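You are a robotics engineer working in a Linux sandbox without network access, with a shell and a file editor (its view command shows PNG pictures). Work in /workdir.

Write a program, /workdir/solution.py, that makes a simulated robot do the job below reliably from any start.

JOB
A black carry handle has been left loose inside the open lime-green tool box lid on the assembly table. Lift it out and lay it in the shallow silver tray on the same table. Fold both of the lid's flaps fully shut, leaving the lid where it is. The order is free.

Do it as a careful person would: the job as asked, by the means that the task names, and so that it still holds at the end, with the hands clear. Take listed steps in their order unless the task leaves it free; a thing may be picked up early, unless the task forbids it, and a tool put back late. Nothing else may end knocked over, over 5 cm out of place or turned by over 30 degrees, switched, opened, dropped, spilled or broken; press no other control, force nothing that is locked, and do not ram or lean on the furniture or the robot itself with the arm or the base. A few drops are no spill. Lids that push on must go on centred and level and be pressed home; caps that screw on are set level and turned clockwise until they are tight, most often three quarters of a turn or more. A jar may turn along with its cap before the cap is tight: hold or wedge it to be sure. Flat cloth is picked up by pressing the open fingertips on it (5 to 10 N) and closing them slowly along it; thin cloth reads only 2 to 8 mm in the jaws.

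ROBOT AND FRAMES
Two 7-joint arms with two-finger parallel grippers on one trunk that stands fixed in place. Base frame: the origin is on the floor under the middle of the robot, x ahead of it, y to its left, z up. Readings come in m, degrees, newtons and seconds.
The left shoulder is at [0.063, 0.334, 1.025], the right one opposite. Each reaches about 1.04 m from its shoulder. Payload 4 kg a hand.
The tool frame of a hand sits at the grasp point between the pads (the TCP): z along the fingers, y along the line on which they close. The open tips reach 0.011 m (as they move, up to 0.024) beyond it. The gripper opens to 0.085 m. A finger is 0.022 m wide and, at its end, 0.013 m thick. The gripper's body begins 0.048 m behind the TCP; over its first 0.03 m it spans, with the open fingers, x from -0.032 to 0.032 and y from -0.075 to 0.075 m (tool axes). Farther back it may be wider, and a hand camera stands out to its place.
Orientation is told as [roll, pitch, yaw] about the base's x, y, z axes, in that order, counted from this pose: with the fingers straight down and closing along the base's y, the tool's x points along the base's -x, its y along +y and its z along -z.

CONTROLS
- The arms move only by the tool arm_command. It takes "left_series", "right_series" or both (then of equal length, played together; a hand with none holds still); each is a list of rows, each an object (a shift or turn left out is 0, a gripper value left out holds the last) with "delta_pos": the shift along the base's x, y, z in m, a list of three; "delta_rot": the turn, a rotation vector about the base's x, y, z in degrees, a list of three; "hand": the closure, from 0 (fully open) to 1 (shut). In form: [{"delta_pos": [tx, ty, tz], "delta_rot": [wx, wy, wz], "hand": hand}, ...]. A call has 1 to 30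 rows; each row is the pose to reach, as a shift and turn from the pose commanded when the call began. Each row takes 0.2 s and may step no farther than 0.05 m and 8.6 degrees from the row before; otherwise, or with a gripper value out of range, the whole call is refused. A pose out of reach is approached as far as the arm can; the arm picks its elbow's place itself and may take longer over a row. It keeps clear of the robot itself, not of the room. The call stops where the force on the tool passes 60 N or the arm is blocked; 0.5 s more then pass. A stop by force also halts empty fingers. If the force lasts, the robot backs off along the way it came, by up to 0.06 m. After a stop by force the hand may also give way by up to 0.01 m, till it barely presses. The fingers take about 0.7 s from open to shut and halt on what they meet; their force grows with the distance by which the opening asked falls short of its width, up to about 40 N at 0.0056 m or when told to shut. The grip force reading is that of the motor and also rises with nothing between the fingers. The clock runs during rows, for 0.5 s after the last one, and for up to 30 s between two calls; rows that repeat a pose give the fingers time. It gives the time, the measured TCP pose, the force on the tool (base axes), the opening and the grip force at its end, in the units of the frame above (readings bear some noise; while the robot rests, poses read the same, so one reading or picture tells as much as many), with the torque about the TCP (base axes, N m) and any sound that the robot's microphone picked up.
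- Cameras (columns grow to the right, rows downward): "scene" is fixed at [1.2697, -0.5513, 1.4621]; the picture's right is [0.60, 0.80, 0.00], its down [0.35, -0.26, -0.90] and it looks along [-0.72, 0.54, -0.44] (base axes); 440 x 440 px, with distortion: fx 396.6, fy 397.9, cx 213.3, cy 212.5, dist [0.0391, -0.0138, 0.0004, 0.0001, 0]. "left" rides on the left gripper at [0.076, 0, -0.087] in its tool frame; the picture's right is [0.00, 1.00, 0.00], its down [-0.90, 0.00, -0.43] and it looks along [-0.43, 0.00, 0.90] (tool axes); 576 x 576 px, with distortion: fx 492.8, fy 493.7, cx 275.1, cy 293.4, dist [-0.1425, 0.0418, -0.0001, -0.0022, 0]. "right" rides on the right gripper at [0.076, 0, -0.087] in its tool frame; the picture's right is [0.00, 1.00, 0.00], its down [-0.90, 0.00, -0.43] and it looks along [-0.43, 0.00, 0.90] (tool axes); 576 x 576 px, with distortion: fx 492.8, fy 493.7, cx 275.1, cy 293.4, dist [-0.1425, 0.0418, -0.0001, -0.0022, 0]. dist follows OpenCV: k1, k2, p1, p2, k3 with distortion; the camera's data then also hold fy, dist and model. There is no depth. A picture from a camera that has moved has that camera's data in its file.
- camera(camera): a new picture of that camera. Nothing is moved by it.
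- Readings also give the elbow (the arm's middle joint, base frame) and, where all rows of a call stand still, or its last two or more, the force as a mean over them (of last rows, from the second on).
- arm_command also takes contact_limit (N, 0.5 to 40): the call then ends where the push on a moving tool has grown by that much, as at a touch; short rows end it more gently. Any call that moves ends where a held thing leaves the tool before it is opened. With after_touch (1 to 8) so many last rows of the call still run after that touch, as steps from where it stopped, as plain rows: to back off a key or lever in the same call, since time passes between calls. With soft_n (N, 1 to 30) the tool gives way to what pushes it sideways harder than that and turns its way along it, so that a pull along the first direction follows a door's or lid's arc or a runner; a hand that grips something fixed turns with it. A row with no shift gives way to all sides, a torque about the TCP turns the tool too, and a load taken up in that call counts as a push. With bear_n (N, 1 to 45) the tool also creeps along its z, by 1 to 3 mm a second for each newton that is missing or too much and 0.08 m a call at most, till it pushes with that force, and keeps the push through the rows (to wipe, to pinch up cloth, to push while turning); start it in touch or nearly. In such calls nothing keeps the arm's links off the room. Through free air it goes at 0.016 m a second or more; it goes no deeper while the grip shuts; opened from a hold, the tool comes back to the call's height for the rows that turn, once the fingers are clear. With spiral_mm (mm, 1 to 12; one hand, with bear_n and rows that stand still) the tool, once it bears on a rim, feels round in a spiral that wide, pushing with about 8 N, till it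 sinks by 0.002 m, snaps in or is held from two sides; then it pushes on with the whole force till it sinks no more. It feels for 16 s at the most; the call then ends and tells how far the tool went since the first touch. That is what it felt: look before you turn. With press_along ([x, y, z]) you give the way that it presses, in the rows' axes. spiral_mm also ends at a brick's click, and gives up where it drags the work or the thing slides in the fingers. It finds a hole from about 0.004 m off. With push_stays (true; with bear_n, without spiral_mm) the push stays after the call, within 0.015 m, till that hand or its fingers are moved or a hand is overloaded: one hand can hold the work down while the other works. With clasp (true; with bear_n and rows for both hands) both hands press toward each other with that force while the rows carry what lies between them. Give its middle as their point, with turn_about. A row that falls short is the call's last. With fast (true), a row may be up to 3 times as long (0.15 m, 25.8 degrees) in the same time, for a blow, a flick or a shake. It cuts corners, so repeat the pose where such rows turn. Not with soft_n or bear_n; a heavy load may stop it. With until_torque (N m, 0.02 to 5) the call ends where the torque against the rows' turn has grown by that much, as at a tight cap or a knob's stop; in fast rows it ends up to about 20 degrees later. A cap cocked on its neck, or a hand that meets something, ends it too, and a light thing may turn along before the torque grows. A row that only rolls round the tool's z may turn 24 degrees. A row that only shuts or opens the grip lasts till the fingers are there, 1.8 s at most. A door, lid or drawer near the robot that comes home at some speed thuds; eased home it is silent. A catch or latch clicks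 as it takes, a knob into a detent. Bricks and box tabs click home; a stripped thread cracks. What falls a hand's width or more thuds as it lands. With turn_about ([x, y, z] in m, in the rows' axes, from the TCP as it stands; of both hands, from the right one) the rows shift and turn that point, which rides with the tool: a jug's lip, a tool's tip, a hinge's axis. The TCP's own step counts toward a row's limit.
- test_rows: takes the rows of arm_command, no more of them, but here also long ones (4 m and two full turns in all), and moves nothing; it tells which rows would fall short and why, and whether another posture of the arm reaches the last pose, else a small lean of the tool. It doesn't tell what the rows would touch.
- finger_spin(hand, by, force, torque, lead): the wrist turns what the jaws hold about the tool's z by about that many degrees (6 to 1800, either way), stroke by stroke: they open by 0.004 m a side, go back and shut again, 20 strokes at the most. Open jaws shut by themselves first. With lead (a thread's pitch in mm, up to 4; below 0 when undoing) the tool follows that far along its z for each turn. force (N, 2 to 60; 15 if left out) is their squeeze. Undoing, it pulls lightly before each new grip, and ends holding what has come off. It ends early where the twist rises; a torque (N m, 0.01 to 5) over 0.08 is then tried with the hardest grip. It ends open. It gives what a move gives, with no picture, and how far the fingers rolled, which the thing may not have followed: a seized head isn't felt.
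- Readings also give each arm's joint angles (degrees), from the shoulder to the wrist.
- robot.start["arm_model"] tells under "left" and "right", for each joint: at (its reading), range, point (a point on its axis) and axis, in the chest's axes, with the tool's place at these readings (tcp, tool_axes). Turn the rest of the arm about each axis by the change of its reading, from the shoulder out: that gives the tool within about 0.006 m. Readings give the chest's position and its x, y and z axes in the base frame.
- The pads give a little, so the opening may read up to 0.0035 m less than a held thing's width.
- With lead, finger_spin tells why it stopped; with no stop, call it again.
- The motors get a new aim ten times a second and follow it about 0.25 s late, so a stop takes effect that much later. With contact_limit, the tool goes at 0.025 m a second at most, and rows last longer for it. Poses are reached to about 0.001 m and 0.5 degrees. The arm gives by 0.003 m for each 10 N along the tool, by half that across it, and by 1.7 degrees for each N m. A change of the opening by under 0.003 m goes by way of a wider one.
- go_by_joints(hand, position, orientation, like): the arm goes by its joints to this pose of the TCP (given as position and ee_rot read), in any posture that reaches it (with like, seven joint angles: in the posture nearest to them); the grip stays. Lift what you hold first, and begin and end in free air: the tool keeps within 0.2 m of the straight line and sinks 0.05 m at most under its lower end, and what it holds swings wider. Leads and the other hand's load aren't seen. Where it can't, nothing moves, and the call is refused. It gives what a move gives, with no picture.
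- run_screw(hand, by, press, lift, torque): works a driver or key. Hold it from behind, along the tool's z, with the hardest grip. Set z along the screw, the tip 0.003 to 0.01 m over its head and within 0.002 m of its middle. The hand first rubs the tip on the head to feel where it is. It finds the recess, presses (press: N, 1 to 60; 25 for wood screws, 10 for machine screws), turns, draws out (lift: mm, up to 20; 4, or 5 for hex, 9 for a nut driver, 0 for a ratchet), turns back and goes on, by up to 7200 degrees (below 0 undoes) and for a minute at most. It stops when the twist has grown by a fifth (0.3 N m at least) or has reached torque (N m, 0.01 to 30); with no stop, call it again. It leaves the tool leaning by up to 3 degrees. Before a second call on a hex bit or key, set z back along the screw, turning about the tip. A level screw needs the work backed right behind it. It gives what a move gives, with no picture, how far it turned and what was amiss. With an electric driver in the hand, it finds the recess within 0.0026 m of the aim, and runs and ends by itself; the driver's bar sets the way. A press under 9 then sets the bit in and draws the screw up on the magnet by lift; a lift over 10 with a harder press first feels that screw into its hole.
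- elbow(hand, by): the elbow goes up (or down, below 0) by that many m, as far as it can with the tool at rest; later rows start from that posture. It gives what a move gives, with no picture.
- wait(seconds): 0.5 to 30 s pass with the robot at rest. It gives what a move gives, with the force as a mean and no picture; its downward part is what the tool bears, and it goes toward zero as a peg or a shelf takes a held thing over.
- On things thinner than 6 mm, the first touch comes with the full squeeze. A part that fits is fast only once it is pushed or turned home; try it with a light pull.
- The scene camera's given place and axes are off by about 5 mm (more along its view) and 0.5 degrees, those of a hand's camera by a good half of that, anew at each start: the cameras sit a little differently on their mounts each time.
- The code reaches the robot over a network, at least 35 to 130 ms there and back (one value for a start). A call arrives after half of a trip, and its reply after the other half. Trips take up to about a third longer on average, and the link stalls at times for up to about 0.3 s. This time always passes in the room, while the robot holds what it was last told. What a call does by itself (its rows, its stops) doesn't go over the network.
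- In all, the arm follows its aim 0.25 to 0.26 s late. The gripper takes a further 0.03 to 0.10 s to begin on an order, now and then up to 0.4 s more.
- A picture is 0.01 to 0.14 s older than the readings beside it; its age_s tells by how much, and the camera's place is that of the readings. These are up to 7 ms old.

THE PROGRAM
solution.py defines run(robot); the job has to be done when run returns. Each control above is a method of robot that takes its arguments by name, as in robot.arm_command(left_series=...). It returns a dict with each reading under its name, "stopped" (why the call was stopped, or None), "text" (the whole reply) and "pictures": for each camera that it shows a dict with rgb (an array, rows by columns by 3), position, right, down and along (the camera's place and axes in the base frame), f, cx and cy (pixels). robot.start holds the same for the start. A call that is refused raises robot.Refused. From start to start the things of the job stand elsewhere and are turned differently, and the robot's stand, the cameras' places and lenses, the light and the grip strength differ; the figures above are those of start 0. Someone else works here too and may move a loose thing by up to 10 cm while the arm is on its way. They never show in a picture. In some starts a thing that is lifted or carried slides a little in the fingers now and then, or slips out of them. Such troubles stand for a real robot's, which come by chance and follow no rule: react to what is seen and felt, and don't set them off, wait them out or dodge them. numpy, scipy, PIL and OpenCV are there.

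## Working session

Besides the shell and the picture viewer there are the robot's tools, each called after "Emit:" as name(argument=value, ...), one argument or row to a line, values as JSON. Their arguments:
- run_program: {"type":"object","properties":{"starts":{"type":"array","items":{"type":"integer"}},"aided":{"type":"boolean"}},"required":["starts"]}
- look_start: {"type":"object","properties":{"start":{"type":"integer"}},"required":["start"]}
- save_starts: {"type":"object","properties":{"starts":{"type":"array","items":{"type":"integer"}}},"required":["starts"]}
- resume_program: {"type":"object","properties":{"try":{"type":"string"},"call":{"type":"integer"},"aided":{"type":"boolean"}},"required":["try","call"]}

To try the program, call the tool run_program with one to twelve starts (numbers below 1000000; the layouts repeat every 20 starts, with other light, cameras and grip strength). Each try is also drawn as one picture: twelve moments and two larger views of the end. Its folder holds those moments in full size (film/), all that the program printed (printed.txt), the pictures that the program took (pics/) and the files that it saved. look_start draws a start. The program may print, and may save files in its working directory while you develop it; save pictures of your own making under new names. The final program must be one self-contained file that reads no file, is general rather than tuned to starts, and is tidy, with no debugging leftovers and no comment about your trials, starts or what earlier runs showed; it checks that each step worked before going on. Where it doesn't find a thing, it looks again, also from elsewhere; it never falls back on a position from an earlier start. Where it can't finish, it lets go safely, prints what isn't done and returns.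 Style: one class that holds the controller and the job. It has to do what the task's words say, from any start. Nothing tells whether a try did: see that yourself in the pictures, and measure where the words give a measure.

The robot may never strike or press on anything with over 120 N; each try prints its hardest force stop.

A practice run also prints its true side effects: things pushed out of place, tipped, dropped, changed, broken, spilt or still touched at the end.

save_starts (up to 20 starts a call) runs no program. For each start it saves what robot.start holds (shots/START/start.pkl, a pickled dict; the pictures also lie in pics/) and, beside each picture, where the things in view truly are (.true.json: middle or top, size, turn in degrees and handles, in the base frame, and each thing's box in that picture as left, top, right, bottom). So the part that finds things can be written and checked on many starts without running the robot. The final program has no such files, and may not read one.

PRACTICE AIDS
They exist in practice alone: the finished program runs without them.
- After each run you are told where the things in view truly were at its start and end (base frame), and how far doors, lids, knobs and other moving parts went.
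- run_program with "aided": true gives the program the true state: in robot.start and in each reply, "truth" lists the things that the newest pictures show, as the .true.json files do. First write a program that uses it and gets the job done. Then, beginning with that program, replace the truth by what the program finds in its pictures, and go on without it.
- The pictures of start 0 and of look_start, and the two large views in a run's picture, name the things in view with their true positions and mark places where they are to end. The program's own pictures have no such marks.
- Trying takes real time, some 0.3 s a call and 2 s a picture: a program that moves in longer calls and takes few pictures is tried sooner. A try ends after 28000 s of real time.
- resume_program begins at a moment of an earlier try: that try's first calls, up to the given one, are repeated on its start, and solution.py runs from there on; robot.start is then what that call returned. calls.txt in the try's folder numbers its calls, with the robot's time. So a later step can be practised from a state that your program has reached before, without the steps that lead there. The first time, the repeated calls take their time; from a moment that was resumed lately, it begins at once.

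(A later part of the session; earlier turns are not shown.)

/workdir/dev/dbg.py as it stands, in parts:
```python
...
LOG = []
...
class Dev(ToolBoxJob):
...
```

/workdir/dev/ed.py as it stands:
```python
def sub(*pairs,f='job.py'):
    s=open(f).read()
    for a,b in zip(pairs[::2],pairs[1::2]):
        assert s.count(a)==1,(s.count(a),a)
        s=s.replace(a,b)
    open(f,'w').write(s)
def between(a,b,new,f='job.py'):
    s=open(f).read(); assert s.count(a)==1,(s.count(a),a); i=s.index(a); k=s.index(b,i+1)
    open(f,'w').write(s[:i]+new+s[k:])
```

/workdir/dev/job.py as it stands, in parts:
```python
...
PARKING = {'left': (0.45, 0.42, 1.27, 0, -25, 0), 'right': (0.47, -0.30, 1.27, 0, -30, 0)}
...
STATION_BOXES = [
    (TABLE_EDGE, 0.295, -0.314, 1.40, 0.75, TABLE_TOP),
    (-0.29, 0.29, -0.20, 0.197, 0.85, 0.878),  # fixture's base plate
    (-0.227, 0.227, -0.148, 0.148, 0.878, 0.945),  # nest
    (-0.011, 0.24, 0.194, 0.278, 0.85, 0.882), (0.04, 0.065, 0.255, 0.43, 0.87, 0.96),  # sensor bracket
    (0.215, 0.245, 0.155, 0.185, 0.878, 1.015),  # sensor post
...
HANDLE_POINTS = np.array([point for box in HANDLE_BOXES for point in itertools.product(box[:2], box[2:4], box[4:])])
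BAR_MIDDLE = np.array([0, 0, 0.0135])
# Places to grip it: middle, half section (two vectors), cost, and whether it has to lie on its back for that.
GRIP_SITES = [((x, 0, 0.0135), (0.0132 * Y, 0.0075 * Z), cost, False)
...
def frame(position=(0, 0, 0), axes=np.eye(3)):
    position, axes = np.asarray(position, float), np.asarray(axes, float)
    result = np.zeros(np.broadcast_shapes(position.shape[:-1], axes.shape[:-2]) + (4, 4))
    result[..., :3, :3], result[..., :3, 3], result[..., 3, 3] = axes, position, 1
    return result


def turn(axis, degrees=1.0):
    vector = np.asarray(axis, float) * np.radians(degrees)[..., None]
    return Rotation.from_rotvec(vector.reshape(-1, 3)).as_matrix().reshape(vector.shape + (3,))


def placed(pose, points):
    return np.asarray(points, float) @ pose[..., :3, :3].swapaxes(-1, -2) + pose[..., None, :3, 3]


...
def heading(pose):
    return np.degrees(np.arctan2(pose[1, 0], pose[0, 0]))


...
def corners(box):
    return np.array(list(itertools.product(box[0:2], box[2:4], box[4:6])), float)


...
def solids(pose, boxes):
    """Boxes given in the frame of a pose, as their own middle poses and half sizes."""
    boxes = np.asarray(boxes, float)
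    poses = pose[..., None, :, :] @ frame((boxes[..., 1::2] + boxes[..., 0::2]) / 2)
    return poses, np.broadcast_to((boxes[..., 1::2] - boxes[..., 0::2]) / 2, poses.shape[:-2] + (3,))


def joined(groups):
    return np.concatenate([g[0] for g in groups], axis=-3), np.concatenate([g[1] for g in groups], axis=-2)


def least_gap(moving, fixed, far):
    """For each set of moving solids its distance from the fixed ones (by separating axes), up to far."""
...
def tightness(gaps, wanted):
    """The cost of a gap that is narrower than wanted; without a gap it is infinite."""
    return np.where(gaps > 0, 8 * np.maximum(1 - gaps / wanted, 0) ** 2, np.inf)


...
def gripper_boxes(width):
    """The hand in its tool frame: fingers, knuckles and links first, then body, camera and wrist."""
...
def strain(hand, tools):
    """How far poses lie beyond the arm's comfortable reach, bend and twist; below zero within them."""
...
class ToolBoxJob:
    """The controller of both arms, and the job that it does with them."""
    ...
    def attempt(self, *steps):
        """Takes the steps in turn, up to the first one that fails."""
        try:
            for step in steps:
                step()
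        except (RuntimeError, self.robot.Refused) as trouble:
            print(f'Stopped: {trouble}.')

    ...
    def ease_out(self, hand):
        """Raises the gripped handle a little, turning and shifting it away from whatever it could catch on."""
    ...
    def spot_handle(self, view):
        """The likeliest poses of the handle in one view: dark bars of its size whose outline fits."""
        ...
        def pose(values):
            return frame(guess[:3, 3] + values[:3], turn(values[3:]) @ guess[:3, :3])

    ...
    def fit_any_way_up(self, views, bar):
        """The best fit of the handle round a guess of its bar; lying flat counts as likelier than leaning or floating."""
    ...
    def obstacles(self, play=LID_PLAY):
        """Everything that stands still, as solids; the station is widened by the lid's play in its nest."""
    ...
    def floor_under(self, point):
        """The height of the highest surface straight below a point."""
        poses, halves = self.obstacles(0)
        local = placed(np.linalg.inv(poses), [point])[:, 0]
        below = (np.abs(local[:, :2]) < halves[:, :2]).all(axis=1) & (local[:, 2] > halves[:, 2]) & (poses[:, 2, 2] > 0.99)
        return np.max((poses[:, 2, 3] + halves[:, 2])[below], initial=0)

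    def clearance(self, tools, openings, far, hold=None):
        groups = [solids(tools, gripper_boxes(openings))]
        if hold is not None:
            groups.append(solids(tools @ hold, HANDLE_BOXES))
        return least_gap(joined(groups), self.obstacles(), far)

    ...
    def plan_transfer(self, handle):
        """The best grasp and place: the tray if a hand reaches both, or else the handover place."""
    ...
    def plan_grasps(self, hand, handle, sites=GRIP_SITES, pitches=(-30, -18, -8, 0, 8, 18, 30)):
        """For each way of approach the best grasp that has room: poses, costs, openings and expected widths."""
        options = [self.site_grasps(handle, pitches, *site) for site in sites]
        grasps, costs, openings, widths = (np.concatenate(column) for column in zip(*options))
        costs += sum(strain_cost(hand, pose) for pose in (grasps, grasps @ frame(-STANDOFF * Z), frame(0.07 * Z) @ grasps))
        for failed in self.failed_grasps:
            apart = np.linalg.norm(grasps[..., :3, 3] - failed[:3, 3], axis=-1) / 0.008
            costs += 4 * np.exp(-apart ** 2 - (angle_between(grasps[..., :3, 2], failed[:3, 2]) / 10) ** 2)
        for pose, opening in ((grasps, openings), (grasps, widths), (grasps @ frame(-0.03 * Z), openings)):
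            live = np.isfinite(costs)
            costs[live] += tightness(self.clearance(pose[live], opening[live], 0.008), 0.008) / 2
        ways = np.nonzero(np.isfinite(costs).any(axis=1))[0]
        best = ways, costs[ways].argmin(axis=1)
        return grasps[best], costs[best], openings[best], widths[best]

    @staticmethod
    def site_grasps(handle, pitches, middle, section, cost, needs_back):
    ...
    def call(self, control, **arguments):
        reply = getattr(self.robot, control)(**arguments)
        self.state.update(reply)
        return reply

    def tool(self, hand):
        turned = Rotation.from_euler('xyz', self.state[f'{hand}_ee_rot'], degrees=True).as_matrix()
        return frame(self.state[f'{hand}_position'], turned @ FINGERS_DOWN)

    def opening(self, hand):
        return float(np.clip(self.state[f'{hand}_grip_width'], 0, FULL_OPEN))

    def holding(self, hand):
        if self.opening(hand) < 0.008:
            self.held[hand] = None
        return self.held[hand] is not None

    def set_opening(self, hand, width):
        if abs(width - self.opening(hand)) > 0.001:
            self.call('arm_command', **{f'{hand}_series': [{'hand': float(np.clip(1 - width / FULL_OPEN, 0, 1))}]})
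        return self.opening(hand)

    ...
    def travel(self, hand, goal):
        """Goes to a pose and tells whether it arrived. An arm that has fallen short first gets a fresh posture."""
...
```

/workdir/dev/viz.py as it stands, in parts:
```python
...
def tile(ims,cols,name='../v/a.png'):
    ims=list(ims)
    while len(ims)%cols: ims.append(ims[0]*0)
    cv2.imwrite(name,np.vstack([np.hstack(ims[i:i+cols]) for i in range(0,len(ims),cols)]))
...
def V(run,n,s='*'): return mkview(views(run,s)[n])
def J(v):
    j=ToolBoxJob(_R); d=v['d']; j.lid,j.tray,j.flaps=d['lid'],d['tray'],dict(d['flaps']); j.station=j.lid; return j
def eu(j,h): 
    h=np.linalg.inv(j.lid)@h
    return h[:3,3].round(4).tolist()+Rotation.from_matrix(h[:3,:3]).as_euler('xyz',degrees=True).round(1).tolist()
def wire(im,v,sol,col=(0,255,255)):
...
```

```bash
cd /workdir; ./lg 062 140 | sed -n '/#9[0-9] /,/#175/p' | cut -c1-260
```

```text
   #93 t=254.4 left stop=None ['heard: thud'] T[-0.167,0.278,1.073,-45,-17,16] F=[-0.6,0.3,0.5]
DROP left at P[-0.1267,0.2743,1.0337,-96.7,6.4,129.8]
#95 v25 travel(left,T[-0.235,0.709,0.937,-23,-4,27]) -> False 
#95 v25 deliver -> [0.573,-0.008,0.87] 
#98 v26 find_tray P[-0.0779,0.8667,0.854,0.0,0.0,153.9] TRUE [-0.0783,0.8664,0.858] yaw -27.0 tilt 0
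#102 v28 find_handle -> P[-0.1086,0.2946,0.871,-179.9,-0.1,82.9] q=0.74 TRUE [-0.109,0.2944,0.871] yaw 173.0 tilt 180
#102 v28 plan_transfer -> {hand=left grasp=T[-0.098,0.369,0.891,-7,6,17] o=0.037 w=0.028 grip_cost=13.198 place=T[-0.02,0.815,0.896,-115,-22,9] to_tray=True cost=17.451}  [12s]
better_places n=0 best=99.0
#102 v28 shift_clear -> False 
   #108 t=309.2 left stop=F T[-0.097,0.366,0.904,-7,6,17] F=[-0.2,0.2,0.2]
#109 v30 confirm_handle q=0.75 TRUE [-0.107,0.2914,0.871] yaw 175.0 tilt 180
#110 v30 pick -> False 
way_out 5
#114 v31 find_tray P[-0.0772,0.8654,0.854,0.0,0.0,153.9] TRUE [-0.0783,0.8664,0.858] yaw -27.0 tilt 0
#118 v33 find_handle -> P[-0.1068,0.2901,0.8711,-180.0,0.0,85.2] q=0.73 TRUE [-0.107,0.2914,0.871] yaw 175.0 tilt 180
#118 v33 plan_transfer -> {hand=left grasp=T[-0.099,0.366,0.891,-5,7,17] o=0.052 w=0.028 grip_cost=12.012 place=T[-0.018,0.813,0.896,-115,-22,9] to_tray=True cost=16.207}  [10s]
better_places n=0 best=99.0
#118 v33 shift_clear -> False 
   #124 t=367.2 left stop=F T[-0.097,0.366,0.898,-4,7,16] F=[0.2,1.1,0.8]
#125 v34 pick -> False 
way_out 4
#130 v35 find_tray P[-0.0777,0.8667,0.854,0.0,0.0,152.9] TRUE [-0.0783,0.8664,0.854] yaw -27.0 tilt None
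#134 v37 find_handle -> P[-0.1064,0.2899,0.8711,-180.0,0,85.2] q=0.71 TRUE [-0.107,0.2914,0.871] yaw 175.0 tilt 180
#134 v37 plan_transfer -> {hand=left grasp=T[-0.101,0.366,0.891,-5,-9,15] o=0.052 w=0.028 grip_cost=11.069 place=T[-0.015,0.821,0.895,-118,-28,22] to_tray=True cost=19.069}  [10s]
better_places n=0 best=99.0
#134 v37 shift_clear -> False 
   #140 t=424.6 left stop=F T[-0.103,0.366,0.898,-4,-9,15] F=[0.6,0.2,1.0]
#141 v38 pick -> False 
#145 v39 find_tray P[-0.0766,0.8665,0.854,0.0,0.0,153.9] TRUE [-0.0783,0.8664,0.858] yaw -27.0 tilt 0
#149 v41 find_handle -> P[-0.1063,0.2907,0.871,179.9,0,85.3] q=0.69 TRUE [-0.107,0.2904,0.871] yaw 175.0 tilt 180
#149 v41 plan_transfer -> {hand=left grasp=T[-0.11,0.361,0.895,-4,-33,34] o=0.039 w=0.027 grip_cost=15.425 place=T[-0.023,0.817,0.887,-138,-44,22] to_tray=True cost=20.428}  [12s]
better_places n=0 best=99.0
#149 v41 shift_clear -> False 
   #155 t=479.9 left stop=F T[-0.114,0.36,0.903,-5,-33,34] F=[-0.9,1.6,1.1]
#156 v42 pick -> False 
#160 v43 find_tray P[-0.0782,0.8664,0.854,0.0,0.0,153.9] TRUE [-0.0783,0.8664,0.858] yaw -27.0 tilt 0
#164 v45 find_handle -> P[-0.1014,0.2953,0.871,-180.0,0,85.3] q=0.72 TRUE [-0.102,0.2954,0.871] yaw 175.0 tilt 180
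#164 v45 plan_transfer -> {hand=left grasp=T[-0.11,0.22,0.897,83,-6,-19] o=0.053 w=0.029 grip_cost=12.365 place=T[-0.02,0.813,0.903,153,-24,8] to_tray=True cost=20.930}  [12s]
better_places n=0 best=99.0
#164 v45 shift_clear -> False 
   #176 t=556.0 left stop=None ['heard: thud'] T[-0.21,0.503,1.119,119,-23,-5] F=[0.6,-1.1,-0.5]
DROP left at P[-0.2375,0.545,1.0964,170.3,-1.6,119.8]
#178 v47 travel(left,T[-0.183,0.761,0.94,153,-24,8]) -> False 
#178 v47 deliver -> [0.455,0.292,0.87] 
#181 v48 find_tray P[-0.0774,0.8652,0.854,0.0,0.0,153.9] TRUE [-0.0783,0.8664,0.858] yaw -27.0 tilt 0
#185 v50 fit_any_way_up -> (P[-0.4726,0.6113,0.8432,39.9,0.0,90.0],0.411) 
#187 v51 find_handle -> P[-0.2099,0.5787,0.8635,90.3,0.1,76.0] q=0.72 TRUE [-0.2107,0.5795,0.865] yaw 179.0 tilt 94
#187 v51 plan_transfer -> {hand=left grasp=T[-0.188,0.611,0.885,77,4,-18] o=0.039 w=0.015 grip_cost=5.643 place=T[-0.052,0.834,0.889,-26,12,17] to_tray=True cost=8.699} 
DROP left at P[-0.1705,0.6774,0.9122,90.3,-8.7,42.1]
#201 v53 travel(left,T[-0.052,0.834,0.908,-26,12,17]) -> False 
#201 v53 deliver -> [0.538,0.409,0.87] 
#204 v54 find_tray P[-0.078,0.866,0.854,0.0,0.0,153.9] TRUE [-0.0783,0.8664,0.858] yaw -27.0 tilt 0
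#208 v56 find_handle -> P[-0.1439,0.6537,0.871,-180.0,0,43.0] q=0.78 TRUE [-0.1446,0.6534,0.871] yaw 133.0 tilt 180
#208 v56 plan_transfer -> {hand=left grasp=T[-0.083,0.707,0.897,-48,11,0] o=0.049 w=0.025 grip_cost=8.798 place=T[-0.007,0.826,0.902,-116,1,15] to_tray=True cost=9.209} 
#211 v57 confirm_handle q=0.11 TRUE [-0.0845,0.6854,0.871] yaw 133.0 tilt 180
#211 v57 pick -> False 
#214 v58 find_tray P[-0.0779,0.8667,0.854,0.0,0.0,153.9] TRUE [-0.0783,0.8664,0.858] yaw -27.0 tilt 0
#218 v60 find_handle -> P[-0.0835,0.6846,0.8713,179.9,-0.1,42.9] q=0.75 TRUE [-0.0845,0.6854,0.871] yaw 133.0 tilt 180
#218 v60 plan_transfer -> {hand=left grasp=T[-0.146,0.633,0.898,130,-18,-8] o=0.049 w=0.025 grip_cost=9.454 place=T[-0.007,0.826,0.901,-117,-1,20] to_tray=True cost=9.478} 
   #227 t=691.8 left stop=the held thing left th [] T[-0.237,0.641,0.959,130,-18,-8] F=[0.4,0.1,-0.3]
#227 v62 travel(left,T[-0.007,0.826,0.92,-117,-1,20]) -> False 
#227 v62 deliver -> [0.528,0.413,0.87] 
#230 v63 find_tray P[-0.0776,0.8665,0.854,0.0,0.0,153.9] TRUE [-0.0783,0.8664,0.858] yaw -27.0 tilt 0
#234 v65 find_handle -> P[-0.0979,0.6864,0.8712,179.9,-0.1,40.9] q=0.76 TRUE [-0.0985,0.6864,0.871] yaw 131.0 tilt 180
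#234 v65 plan_transfer -> {hand=left grasp=T[-0.161,0.635,0.897,130,-11,-1] o=0.049 w=0.025 grip_cost=8.803 place=T[-0.007,0.827,0.902,-116,1,15] to_tray=True cost=9.247} 
   #244 t=742.1 left stop=the held thing left th [] T[-0.183,0.683,0.979,70,-8,4] F=[-1.0,-0.9,0.0]
#244 v67 travel(left,T[-0.007,0.827,0.921,-116,1,15]) -> False 
#244 v67 deliver -> [0.596,0.382,0.87] 
#247 v68 find_tray P[-0.078,0.8665,0.854,0.0,0.0,153.9] TRUE [-0.0783,0.8664,0.858] yaw -27.0 tilt 0
#251 v70 find_handle -> P[-0.1506,0.7303,0.8637,89.9,0,33.3] q=0.71 TRUE [-0.1515,0.7305,0.864] yaw 123.0 tilt 94
#251 v70 plan_transfer -> {hand=left grasp=T[-0.112,0.738,0.885,35,17,-7] o=0.041 w=0.017 grip_cost=5.973 place=T[-0.052,0.835,0.888,-26,12,16] to_tray=True cost=8.959} 
   #261 t=780.7 left stop=the held thing left th [] T[-0.116,0.734,0.92,34,17,-7] F=[0.1,-0.3,0.8]
#261 v72 travel(left,T[-0.052,0.835,0.912,-26,12,16]) -> False 
#261 v72 deliver -> [0.548,0.448,0.87] 
#264 v73 find_tray P[-0.0774,0.8664,0.854,0.0,0.0,153.9] TRUE [-0.0783,0.8664,0.858] yaw -27.0 tilt 0
#268 v75 find_handle -> P[-0.1496,0.7236,0.8633,90.3,0,31.7] q=0.69 TRUE [-0.1505,0.7245,0.864] yaw 122.0 tilt 94
#268 v75 plan_transfer -> {hand=left grasp=T[-0.111,0.731,0.885,33,15,-10] o=0.039 w=0.015 grip_cost=5.649 place=T[-0.052,0.835,0.889,-26,12,17] to_tray=True cost=8.709} 
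DROP left at P[-0.0792,0.8642,0.8665,100.1,-0.2,-25.7]
#284 v77 deliver -> [0.63,0.573,0.874] 
#287 v78 find_tray P[-0.0744,0.8676,0.854,0.0,0.0,151.9] TRUE [-0.0753,0.8684,0.858] yaw -28.0 tilt 0
#291 v80 find_handle -> P[-0.0762,0.8601,0.8675,-89.7,0.1,151.3] q=0.82 TRUE [-0.0763,0.8604,0.868] yaw 61.0 tilt 94
RESULT OK drops left 1
end t=843.6 calls=291 undone=[1,-1] cpu=356
```

```bash
cd /workdir; ./lg 063 144 | cut -c1-260
```

```text
#5 v2 find_handle -> P[-0.1351,0.2499,0.871,180.0,0,172.2] q=0.65 TRUE [-0.1348,0.2496,0.871] yaw 82.0 tilt 180
#5 v2 plan_transfer -> {hand=left grasp=T[-0.138,0.25,0.881,-8,-8,-1] o=0.050 w=0.026 grip_cost=7.838 place=T[-0.159,0.639,0.885,22,-7,3] to_tray=True cost=7.851}  [12s]
   #15 t=717.4 left stop=the held thing left th [] T[-0.139,0.254,1.041,-8,-15,-2] F=[-0.2,-0.4,1.3]
#15 v4 travel(left,T[-0.029,0.738,0.924,22,-7,3]) -> False 
#15 v4 deliver -> [0.618,0.023,0.87] 
#20 v6 find_tray P[-0.1937,0.6451,0.854,0.0,0.0,16.8] TRUE [-0.1934,0.6448,0.858] yaw -163.0 tilt 0
#24 v8 find_handle -> P[-0.1332,0.255,0.871,180.0,0.0,171.8] q=0.76 TRUE [-0.1337,0.2546,0.871] yaw 82.0 tilt 180
#24 v8 plan_transfer -> {hand=left grasp=T[-0.133,0.255,0.881,-8,0,0] o=0.050 w=0.026 grip_cost=7.573 place=T[-0.194,0.645,0.885,17,0,0] to_tray=True cost=7.587}  [10s]
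#35 v10 travel(left,T[-0.077,0.761,0.923,17,0,0]) -> False 
#35 v10 deliver -> [0.675,0.53,0.87] 
   #36 t=780.4 left stop=the held thing left th [] T[-0.077,0.76,0.924,17,-1,0] F=[-0.2,0.8,-0.1]
#36 v10 travel(left,T[-0.225,0.644,1.142,0,-25,0]) -> False 
#36 v10 look_at(left,[0.557,0.415,0.854],0.400) 
#36 v10 track_tray -> False 
#39 v11 find_tray P[-0.1924,0.6448,0.854,0.0,0.0,16.8] TRUE [-0.1934,0.6448,0.858] yaw -163.0 tilt 0
#43 v13 find_handle -> P[-0.0673,0.762,0.871,180.0,0.0,-4.6] q=0.70 TRUE [-0.0679,0.7623,0.871] yaw 86.0 tilt 180
#43 v13 plan_transfer -> {hand=left grasp=T[-0.067,0.762,0.881,-5,0,0] o=0.050 w=0.026 grip_cost=7.576 place=T[-0.192,0.645,0.885,17,0,0] to_tray=True cost=7.590} 
#46 v14 confirm_handle q=0.02 TRUE [-0.1409,0.7886,0.871] yaw 86.0 tilt 180
#46 v14 pick -> False 
#49 v15 find_tray P[-0.1933,0.6446,0.854,0.0,0.0,16.8] TRUE [-0.1934,0.6448,0.858] yaw -163.0 tilt 0
#53 v17 find_handle -> P[-0.1409,0.7887,0.871,-179.8,0,175.5] q=0.72 TRUE [-0.1409,0.7886,0.871] yaw 86.0 tilt 180
#53 v17 plan_transfer -> {hand=left grasp=T[-0.141,0.789,0.881,-5,0,0] o=0.050 w=0.026 grip_cost=7.583 place=T[-0.193,0.645,0.884,17,0,0] to_tray=True cost=7.597} 
   #63 t=840.9 left stop=F T[-0.193,0.643,0.89,17,0,0] F=[-0.8,-0.3,0.2]
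#65 v19 deliver -> [0.559,0.414,0.874] 
#68 v20 find_tray P[-0.1924,0.6452,0.854,0.0,0.0,16.8] TRUE [-0.1934,0.6448,0.858] yaw -163.0 tilt 0
#72 v22 find_handle -> P[-0.1916,0.644,0.8751,179.9,0,16.4] q=0.69 TRUE [-0.1924,0.6438,0.875] yaw 107.0 tilt 180
```

```bash
cd /workdir/dev; cat > t62.py <<'E'
from viz import *
ims=[]
for n in (27,29,33,37):
    v=V(62,n,140); j=J(v)
    im=np.uint8(v['rgb'][...,::-1]).copy()
    print(n, v['d']['opening'], eu(j,v['d']['tool']))
    if n==27: wire(im,v,solids(j.lid,[b for b in STATION_BOXES if 0.25<b[2]<0.5]))
    else: print(j.clearance(v['d']['tool'][None],v['d']['opening'],0.03), least_gap(solids(v['d']['tool'][None],gripper_boxes(np.array([v['d']['opening']]))),j.obstacles(0),0.03))
    ims.append(im)
tile(ims,2)
E
python3 t62.py; grep -n "^10[5-9] \|^12[2-5] " ../runs/062_start140/calls.txt
```

```text
27 0.085 [-0.0843, 0.2776, 1.0405, -174.0, -7.3, -0.5]
29 0.0371 [-0.0977, 0.365, 0.9044, -163.7, 7.9, -4.8]
[0.00820098] [0.00919575]
33 0.0512 [-0.0948, 0.352, 0.9381, -163.7, 7.6, -2.7]
[0.00411484] [0.00411485]
37 0.0513 [-0.1092, 0.3536, 0.9384, -164.0, -7.6, -7.0]
[0.00339491] [0.00339498]
105:105 305.8 s arm_command
106:106 305.8 s camera
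107:107 306.8 s arm_command
108:108 309.2 s arm_command
109:109 309.3 s camera
122:122 363.5 s camera
123:123 364.4 s arm_command
124:124 367.2 s arm_command
125:125 369.8 s arm_command
```

View /workdir/v/a.png

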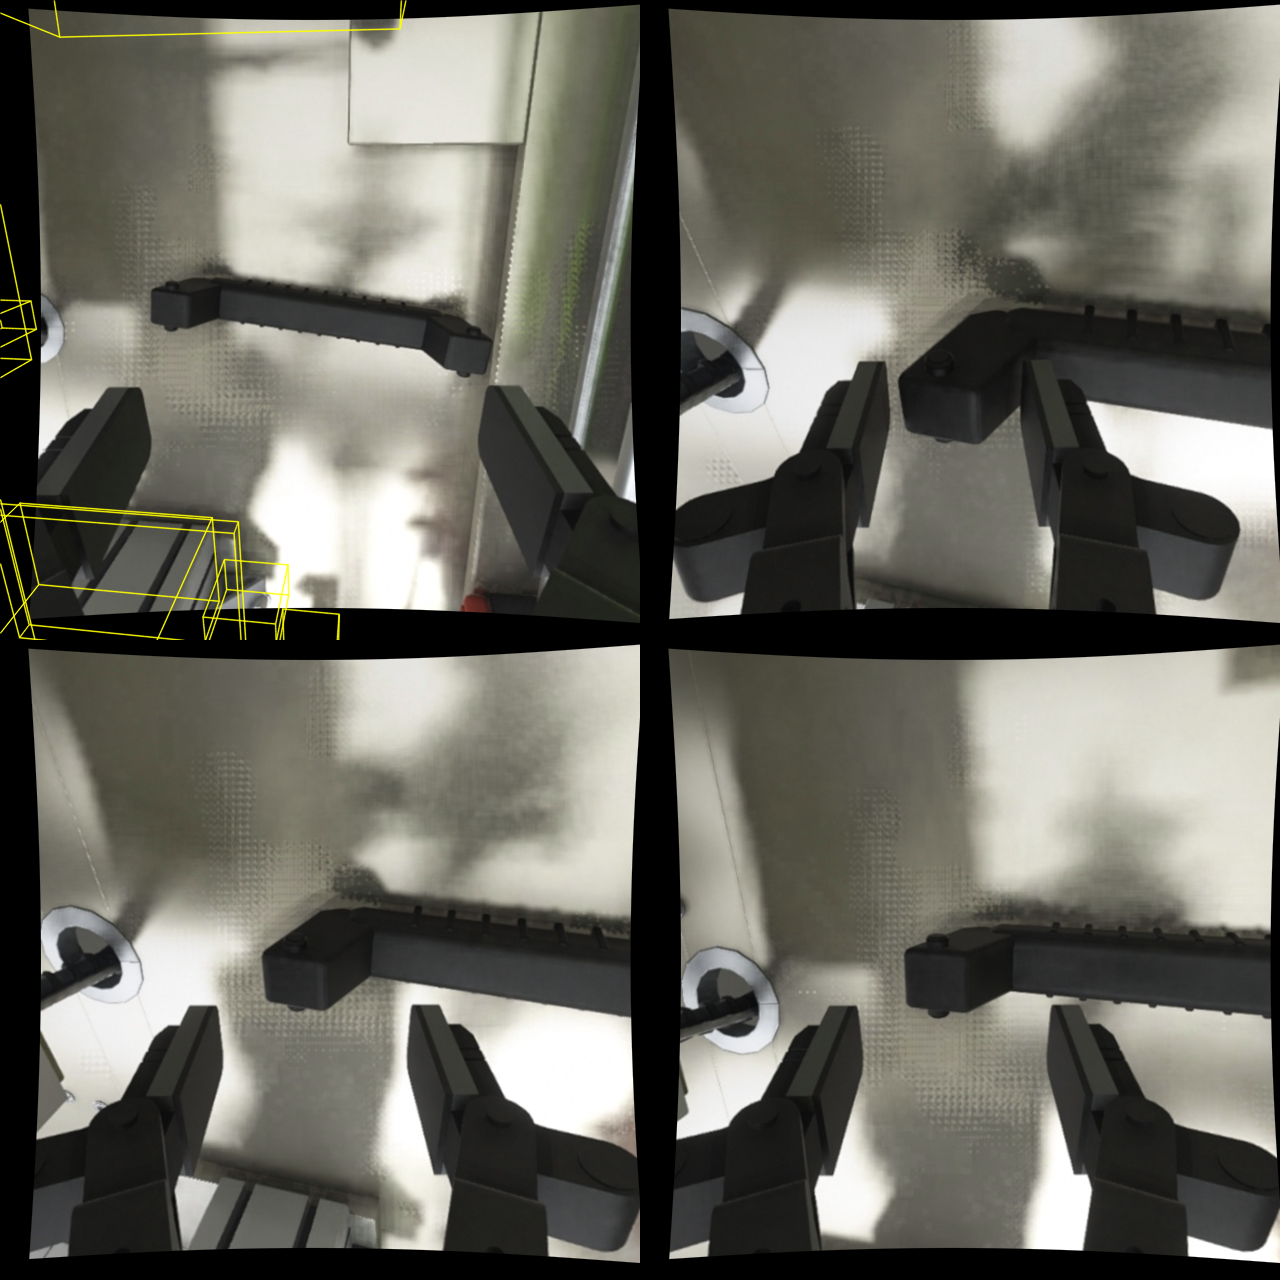

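```bash
cd /workdir/dev; cat > e62.py <<'E'
from ed import *
sub("""BAR_MIDDLE = np.array([0, 0, 0.0135])
""","""BAR_MIDDLE, LEG_MIDDLE = np.array([0, 0, 0.0135]), np.array([0.0774, 0, -0.004])
LEG_SLANT, LEG_BOX = 22, (-0.0109, 0.0109, -0.0105, 0.0105, -0.014, 0.014)
""")
sub("""        for pose, opening in ((grasps, openings), (grasps, widths), (grasps @ frame(-0.03 * Z), openings)):
            live = np.isfinite(costs)
            costs[live] += tightness(self.clearance(pose[live], opening[live], 0.008), 0.008) / 2
""","""        for pose, opening in ((grasps, openings), (grasps, widths), (grasps @ frame(-0.03 * Z), openings)):
            live = np.isfinite(costs)
            costs[live] += tightness(self.clearance(pose[live], opening[live], 0.008), 0.008) / 2
        legs = joined([solids(handle @ frame(axes=turn(Z, end)) @ frame(LEG_MIDDLE, turn(Y, -LEG_SLANT)), [LEG_BOX])
                       for end in (0, 180)])
        live = np.isfinite(costs)
        costs[live] += tightness(least_gap(solids(grasps[live], gripper_boxes(openings[live])), legs, 0.001), 0.001)
""")
E
cp job.py job_063.py; python3 e62.py; cat > t63.py <<'E'
from viz import *
import job, job_063, time
leg=frame(LEG_MIDDLE, turn(Y, -LEG_SLANT)); print(placed(leg,corners(LEG_BOX))[[0,1,4,5]].round(4))
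for run,s,n in ((62,140,26),(62,140,31),(62,140,35),(62,144,48)):
    a,b=V(run,n,s),V(run,n+1,s); j=J(a)
    j.mounts={k:np.linalg.inv(a['d']['tool'])@a['camera'] for k in PARKING}
    g=j.spot_handle(a)[0]
    h,q=j.fit_any_way_up([a,b],g@frame(BAR_MIDDLE)); print(eu(j,h),q)
    o=job_063.ToolBoxJob.__new__(job_063.ToolBoxJob); o.__dict__.update(j.__dict__)
    for w in (o,j):
        t=time.time(); p=w.plan_transfer(h); print('  ',p and {k:(eu(j,v) if isinstance(v,np.ndarray) else v if isinstance(v,(str,bool)) else round(float(v),3)) for k,v in p.items() if k!='handle'}, round(time.time()-t))
E
python3 t63.py
```

```text
[[ 0.0725 -0.0105 -0.0211]
 [ 0.062  -0.0105  0.0049]
 [ 0.0928 -0.0105 -0.0129]
 [ 0.0823 -0.0105  0.0131]]
[-0.1093, 0.2941, 0.871, -179.9, -0.1, 83.0] 0.7350495795800559
   {'hand': 'left', 'grasp': [-0.0987, 0.3698, 0.8909, -163.8, 7.8, -4.8], 'opening': 0.052, 'width': 0.028, 'grip_cost': 12.756, 'place': [-0.0201, 0.8141, 0.8963, -163.5, 17.7, -113.7], 'to_tray': True, 'cost': 16.967} 13
   {'hand': 'left', 'grasp': [-0.0987, 0.3698, 0.8909, -163.8, 7.8, -4.8], 'opening': 0.052, 'width': 0.028, 'grip_cost': 12.756, 'place': [-0.0201, 0.8141, 0.8963, -163.5, 17.7, -113.7], 'to_tray': True, 'cost': 16.967} 14
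[-0.1075, 0.2896, 0.8711, -180.0, 0.0, 85.3] 0.7291909801412395
   {'hand': 'left', 'grasp': [-0.1, 0.3657, 0.8908, -163.9, 7.7, -2.4], 'opening': 0.052, 'width': 0.028, 'grip_cost': 11.929, 'place': [-0.0194, 0.8129, 0.8962, -163.4, 17.7, -113.6], 'to_tray': True, 'cost': 16.124} 15
   {'hand': 'left', 'grasp': [-0.1, 0.3657, 0.8908, -163.9, 7.7, -2.4], 'opening': 0.052, 'width': 0.028, 'grip_cost': 11.929, 'place': [-0.0194, 0.8129, 0.8962, -163.4, 17.7, -113.6], 'to_tray': True, 'cost': 16.124} 14
[-0.1071, 0.2895, 0.8711, -180.0, -0.0, 85.4] 0.7065928503802328
   {'hand': 'left', 'grasp': [-0.0996, 0.3656, 0.8909, -163.8, 7.7, -2.4], 'opening': 0.052, 'width': 0.028, 'grip_cost': 11.963, 'place': [-0.0208, 0.8131, 0.8962, -163.5, 17.7, -114.6], 'to_tray': True, 'cost': 16.535} 13
   {'hand': 'left', 'grasp': [-0.0996, 0.3656, 0.8909, -163.8, 7.7, -2.4], 'opening': 0.052, 'width': 0.028, 'grip_cost': 11.963, 'place': [-0.0208, 0.8131, 0.8962, -163.5, 17.7, -114.6], 'to_tray': True, 'cost': 16.535} 12
[-0.0688, 0.4991, 1.0431, -55.6, 5.5, 78.5] 0.6555236142207032
   {'hand': 'left', 'grasp': [-0.0716, 0.5646, 1.0611, -162.7, -22.8, -106.8], 'opening': 0.052, 'width': 0.028, 'grip_cost': 24.147, 'place': [-0.2181, 0.6271, 0.9016, 138.9, -13.8, 33.5], 'to_tray': True, 'cost': 24.15} 5
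   {'hand': 'left', 'grasp': [-0.0716, 0.5646, 1.0611, -162.7, -22.8, -106.8], 'opening': 0.052, 'width': 0.028, 'grip_cost': 24.147, 'place': [-0.2181, 0.6271, 0.9016, 138.9, -13.8, 33.5], 'to_tray': True, 'cost': 24.15} 6
```

```bash
cd /workdir/dev; cat > e63.py <<'E'
from ed import *
sub("""BAR_MIDDLE, LEG_MIDDLE = np.array([0, 0, 0.0135]), np.array([0.0774, 0, -0.004])
LEG_SLANT, LEG_BOX = 22, (-0.0109, 0.0109, -0.0105, 0.0105, -0.014, 0.014)
""","""BAR_MIDDLE, BAR_BOX = np.array([0, 0, 0.0135]), (-0.0707, 0.0707, -0.0117, 0.0117, 0.0055, 0.0193)
LEG_MIDDLE, LEG_SLANT, LEG_BOX = (0.0774, 0, -0.004), 22, (-0.0109, 0.0109, -0.0105, 0.0105, -0.014, 0.014)
""")
sub("""        legs = joined([solids(handle @ frame(axes=turn(Z, end)) @ frame(LEG_MIDDLE, turn(Y, -LEG_SLANT)), [LEG_BOX])
                       for end in (0, 180)])
        live = np.isfinite(costs)
        costs[live] += tightness(least_gap(solids(grasps[live], gripper_boxes(openings[live])), legs, 0.001), 0.001)
""","""        legs = handle @ frame(axes=turn(Z, [0, 180])) @ frame(LEG_MIDDLE, turn(Y, -LEG_SLANT))
        itself = joined([solids(handle, [BAR_BOX])] + [solids(leg, [LEG_BOX]) for leg in legs])
        live = np.isfinite(costs)
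        costs[live] += tightness(least_gap(solids(grasps[live], gripper_boxes(openings[live])), itself, 0.001), 0.001)
""")
E
python3 e63.py; python3 t63.py; cat fake.py | head -60
```

```text
[[ 0.0725 -0.0105 -0.0211]
 [ 0.062  -0.0105  0.0049]
 [ 0.0928 -0.0105 -0.0129]
 [ 0.0823 -0.0105  0.0131]]
[-0.1093, 0.2941, 0.871, -179.9, -0.1, 83.0] 0.7350495795800559
   {'hand': 'left', 'grasp': [-0.0987, 0.3698, 0.8909, -163.8, 7.8, -4.8], 'opening': 0.052, 'width': 0.028, 'grip_cost': 12.756, 'place': [-0.0201, 0.8141, 0.8963, -163.5, 17.7, -113.7], 'to_tray': True, 'cost': 16.967} 12
   {'hand': 'left', 'grasp': [-0.0989, 0.3689, 0.8988, 175.8, 18.0, -98.3], 'opening': 0.052, 'width': 0.028, 'grip_cost': 11.288, 'place': [-0.0225, 0.8113, 0.9042, 160.2, 17.0, 148.0], 'to_tray': True, 'cost': 20.441} 13
[-0.1075, 0.2896, 0.8711, -180.0, 0.0, 85.3] 0.7291909801412395
   {'hand': 'left', 'grasp': [-0.1, 0.3657, 0.8908, -163.9, 7.7, -2.4], 'opening': 0.052, 'width': 0.028, 'grip_cost': 11.929, 'place': [-0.0194, 0.8129, 0.8962, -163.4, 17.7, -113.6], 'to_tray': True, 'cost': 16.124} 12
   {'hand': 'left', 'grasp': [-0.1002, 0.3648, 0.8988, 175.8, 17.9, -96.0], 'opening': 0.052, 'width': 0.028, 'grip_cost': 11.16, 'place': [-0.0218, 0.81, 0.9041, 160.1, 17.0, 148.0], 'to_tray': True, 'cost': 19.771} 15
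[-0.1071, 0.2895, 0.8711, -180.0, -0.0, 85.4] 0.7065928503802328
   {'hand': 'left', 'grasp': [-0.0996, 0.3656, 0.8909, -163.8, 7.7, -2.4], 'opening': 0.052, 'width': 0.028, 'grip_cost': 11.963, 'place': [-0.0208, 0.8131, 0.8962, -163.5, 17.7, -114.6], 'to_tray': True, 'cost': 16.535} 15
   {'hand': 'left', 'grasp': [-0.0998, 0.3647, 0.8988, 175.8, 18.0, -95.9], 'opening': 0.052, 'width': 0.028, 'grip_cost': 11.16, 'place': [-0.0232, 0.8103, 0.9042, 160.1, 17.0, 147.0], 'to_tray': True, 'cost': 20.158} 13
[-0.0688, 0.4991, 1.0431, -55.6, 5.5, 78.5] 0.6555236142207032
   {'hand': 'left', 'grasp': [-0.0716, 0.5646, 1.0611, -162.7, -22.8, -106.8], 'opening': 0.052, 'width': 0.028, 'grip_cost': 24.147, 'place': [-0.2181, 0.6271, 0.9016, 138.9, -13.8, 33.5], 'to_tray': True, 'cost': 24.15} 6
   {'hand': 'left', 'grasp': [-0.0716, 0.5646, 1.0611, -162.7, -22.8, -106.8], 'opening': 0.052, 'width': 0.028, 'grip_cost': 24.147, 'place': [-0.2181, 0.6271, 0.9016, 138.9, -13.8, 33.5], 'to_tray': True, 'cost': 24.15} 6
from job import *
import pickle,json,time,sys
def truth(s):
    T={}
    for c in ('scene','right','left'):
        for t in json.load(open(f'../shots/{s}/pics/000_{c}.true.json'))['things']: T[t['name']]=t
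    return T
class R: start=pickle.load(open('../shots/0/start.pkl','rb'))
class Fake(ToolBoxJob):
    def __init__(s,n):
        s.T={h:ToolBoxJob(R).tool(h) for h in PARKING}; super().__init__(R); T=truth(n)
        c=(np.array(T['left flap of lid number one']['pivot'])+T['right flap of lid number one']['pivot'])/2
        s.station=s.lid=frame((c[0],c[1],0)); s.flaps={1:91.,-1:88.}; t=json.load(open('trays.json'))[str(n)]
        s.tray=frame((t[0]+c[0],t[1]+c[1],TRAY_FLOOR),turn(Z,float(t[2])))
        s.T={h:tool_at(p) for h,p in PARKING.items()}; s.o={h:0.085 for h in PARKING}; s.log=[]
    def tool(s,h): return s.T[h]
    def opening(s,h): return s.o[h]
    def set_opening(s,h,w): s.o[h]=w; return w
    def follow(s,h,poses,guard=None,openings=None): s.T[h]=poses[-1]; return True
    def picture(s,h): return True
    def slide(s,h,g,guard=None,step=0): s.T[h]=g; return True
    def rel(s,P): return np.round(coordinates(np.linalg.inv(s.lid)@P),3).tolist()
    def plan_route(s,h,g):
        t=time.time(); r=super().plan_route(h,g)
        if r is None: s.log.append(f'NOROUTE({h} {s.rel(s.T[h])} {s.rel(g)})')
        else:
            gaps=s.clearance(tool_at(r),s.o[h],0.04,s.held[h]); s.log.append('%d/%d/%.0fs'%(len(r),(gaps<0.012).sum(),time.time()-t))
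            if s.held[h] is not None:
                P=(np.linalg.inv(s.lid)@tool_at(r)@s.held[h])[:,:3,3]; d=np.diff(r,axis=0); k=[0]+[i+1 for i in range(1,len(d)-1) if np.abs(d[i]-d[i-1])[:3].max()>0.001 and np.abs(d[i+1]-d[i])[:3].max()<=0.001]+[len(r)-1]
                s.log.append('\n    ROUTE '+' '.join('(%.2f %.2f %.2f)'%tuple(P[i]) for i in k)+' gap %.3f\n'%gaps[P[:,2]>1.04].min(initial=1))
        return r
    def go(s,H):
        p=s.plan_transfer(H)
        if p is None: s.log.append('NOPLAN'); return
        h=p['hand']; s.log.append(f"[{h} c={p['cost']:.0f} g={p['grip_cost']:.1f} {s.rel(p['grasp'])[:3]} {np.round(s.rel(p['grasp'])[3:]).astype(int).tolist()}]"); s.take_turn(h); s.o[h]=p['opening']; s.travel(h,p['grasp']@frame(-STANDOFF*Z)); s.T[h]=p['grasp']; s.o[h]=p['width']
        s.held[h]=hold=np.linalg.inv(p['grasp'])@H
        s.ease_out(h); s.log.append('ease'+str(np.round(coordinates(s.T[h])-coordinates(p['grasp']),3).tolist())+' place'+str(s.rel(p['place'])))
        if p['to_tray']: s.come_down_in_the_open(h,s.hover(h,p['place']))
        s.travel(h,s.hover(h,p['place'])); s.held[h]=None; s.T[h]=p['place']@frame(-0.035*Z); s.o[h]+=0.016
        return p['place']@hold,p['to_tray']
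    def look(s,H):
        h=s.nearer_hand(H[:3,3])
        if not s.look_at(h,H[:3,3],0.32) or not s.look_at(h,H[:3,3],0.28,0.55*unit(np.cross(Z,H[:3,0]))): s.log.append('NOLOOK')
if __name__=='__main__':
  for n in map(int,sys.argv[1:]):
    j=Fake(n); H=resting(j.lid@frame((-0.062,0.074,0.949)),0.)
    for _ in range(3):
        j.look(H); r=j.go(H)
        if not r: break
        H,done=r
        if done: j.look(H); break
    j.take_turn('right')
    for side in (1,-1): j.fold_flap(side); j.flap_is_shut=None
    print(n,j.lid[:2,3].round(2),' '.join(j.log),flush=True)
```

```bash
cd /workdir/dev; cat > slot.py <<'E'

# deliberate releases over the near press (development only)
class Drops: left = 3; rng = None
_deliver = Dev.deliver
def deliver(self, plan):
    if Drops.rng is None: Drops.rng = np.random.default_rng(int(abs(self.robot.start['pictures']['left']['f']) * 1000))
    hand = plan['hand']
    if not (plan['to_tray'] and Drops.left): return _deliver(self, plan)
    self.ease_out(hand)
    if not self.holding(hand): return _deliver(self, plan)
    h = np.linalg.inv(self.station) @ self.tool(hand) @ self.held[hand]
    for _ in range(200):
        r = Drops.rng
        if Drops.left == 3: p, yaw = (-0.079, r.uniform(0.48, 0.51), 1.165), r.uniform(82, 98)
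        else: p, yaw = (r.uniform(-0.25, -0.1), r.uniform(0.43, 0.53), r.uniform(1.07, 1.16)), r.uniform(0, 180)
        goal = self.station @ frame(p, turn(Z, yaw + r.choice([0, 180]) - heading(h)) @ h[:3, :3]) @ np.linalg.inv(self.held[hand])
        if strain(hand, goal) < -0.02 and self.clearance(goal[None], self.opening(hand), 0.02, self.held[hand])[0] > 0.004: break
    else: return _deliver(self, plan)
    self.travel(hand, goal); Drops.left -= 1
    where = (goal @ self.held[hand])[:3, 3] if self.held[hand] is not None else goal[:3, 3]
    LOG.append(f'DROP {hand} at {np.round(p, 3)} {yaw:.0f}')
    self.set_opening(hand, self.opening(hand) + 0.014); self.call('wait', seconds=0.5); self.held[hand] = None
    return np.r_[where[:2], self.floor_under(where) + 0.02]
Dev.deliver = deliver
def run_(self):
    self.attempt(self.get_ready, self.find_station, self.find_tray, self.move_handle)
    LOG.append('RESULT %s drops left %d' % ('FAIL' if 'handle' in self.undone else 'OK', Drops.left))
Dev.run = run_
E
./mk.sh slot.py; cat mk.sh
```

```text
#!/bin/sh
cd /workdir/dev; cat job.py dbg.py $@ > ../solution.py; python3 -m py_compile ../solution.py
```

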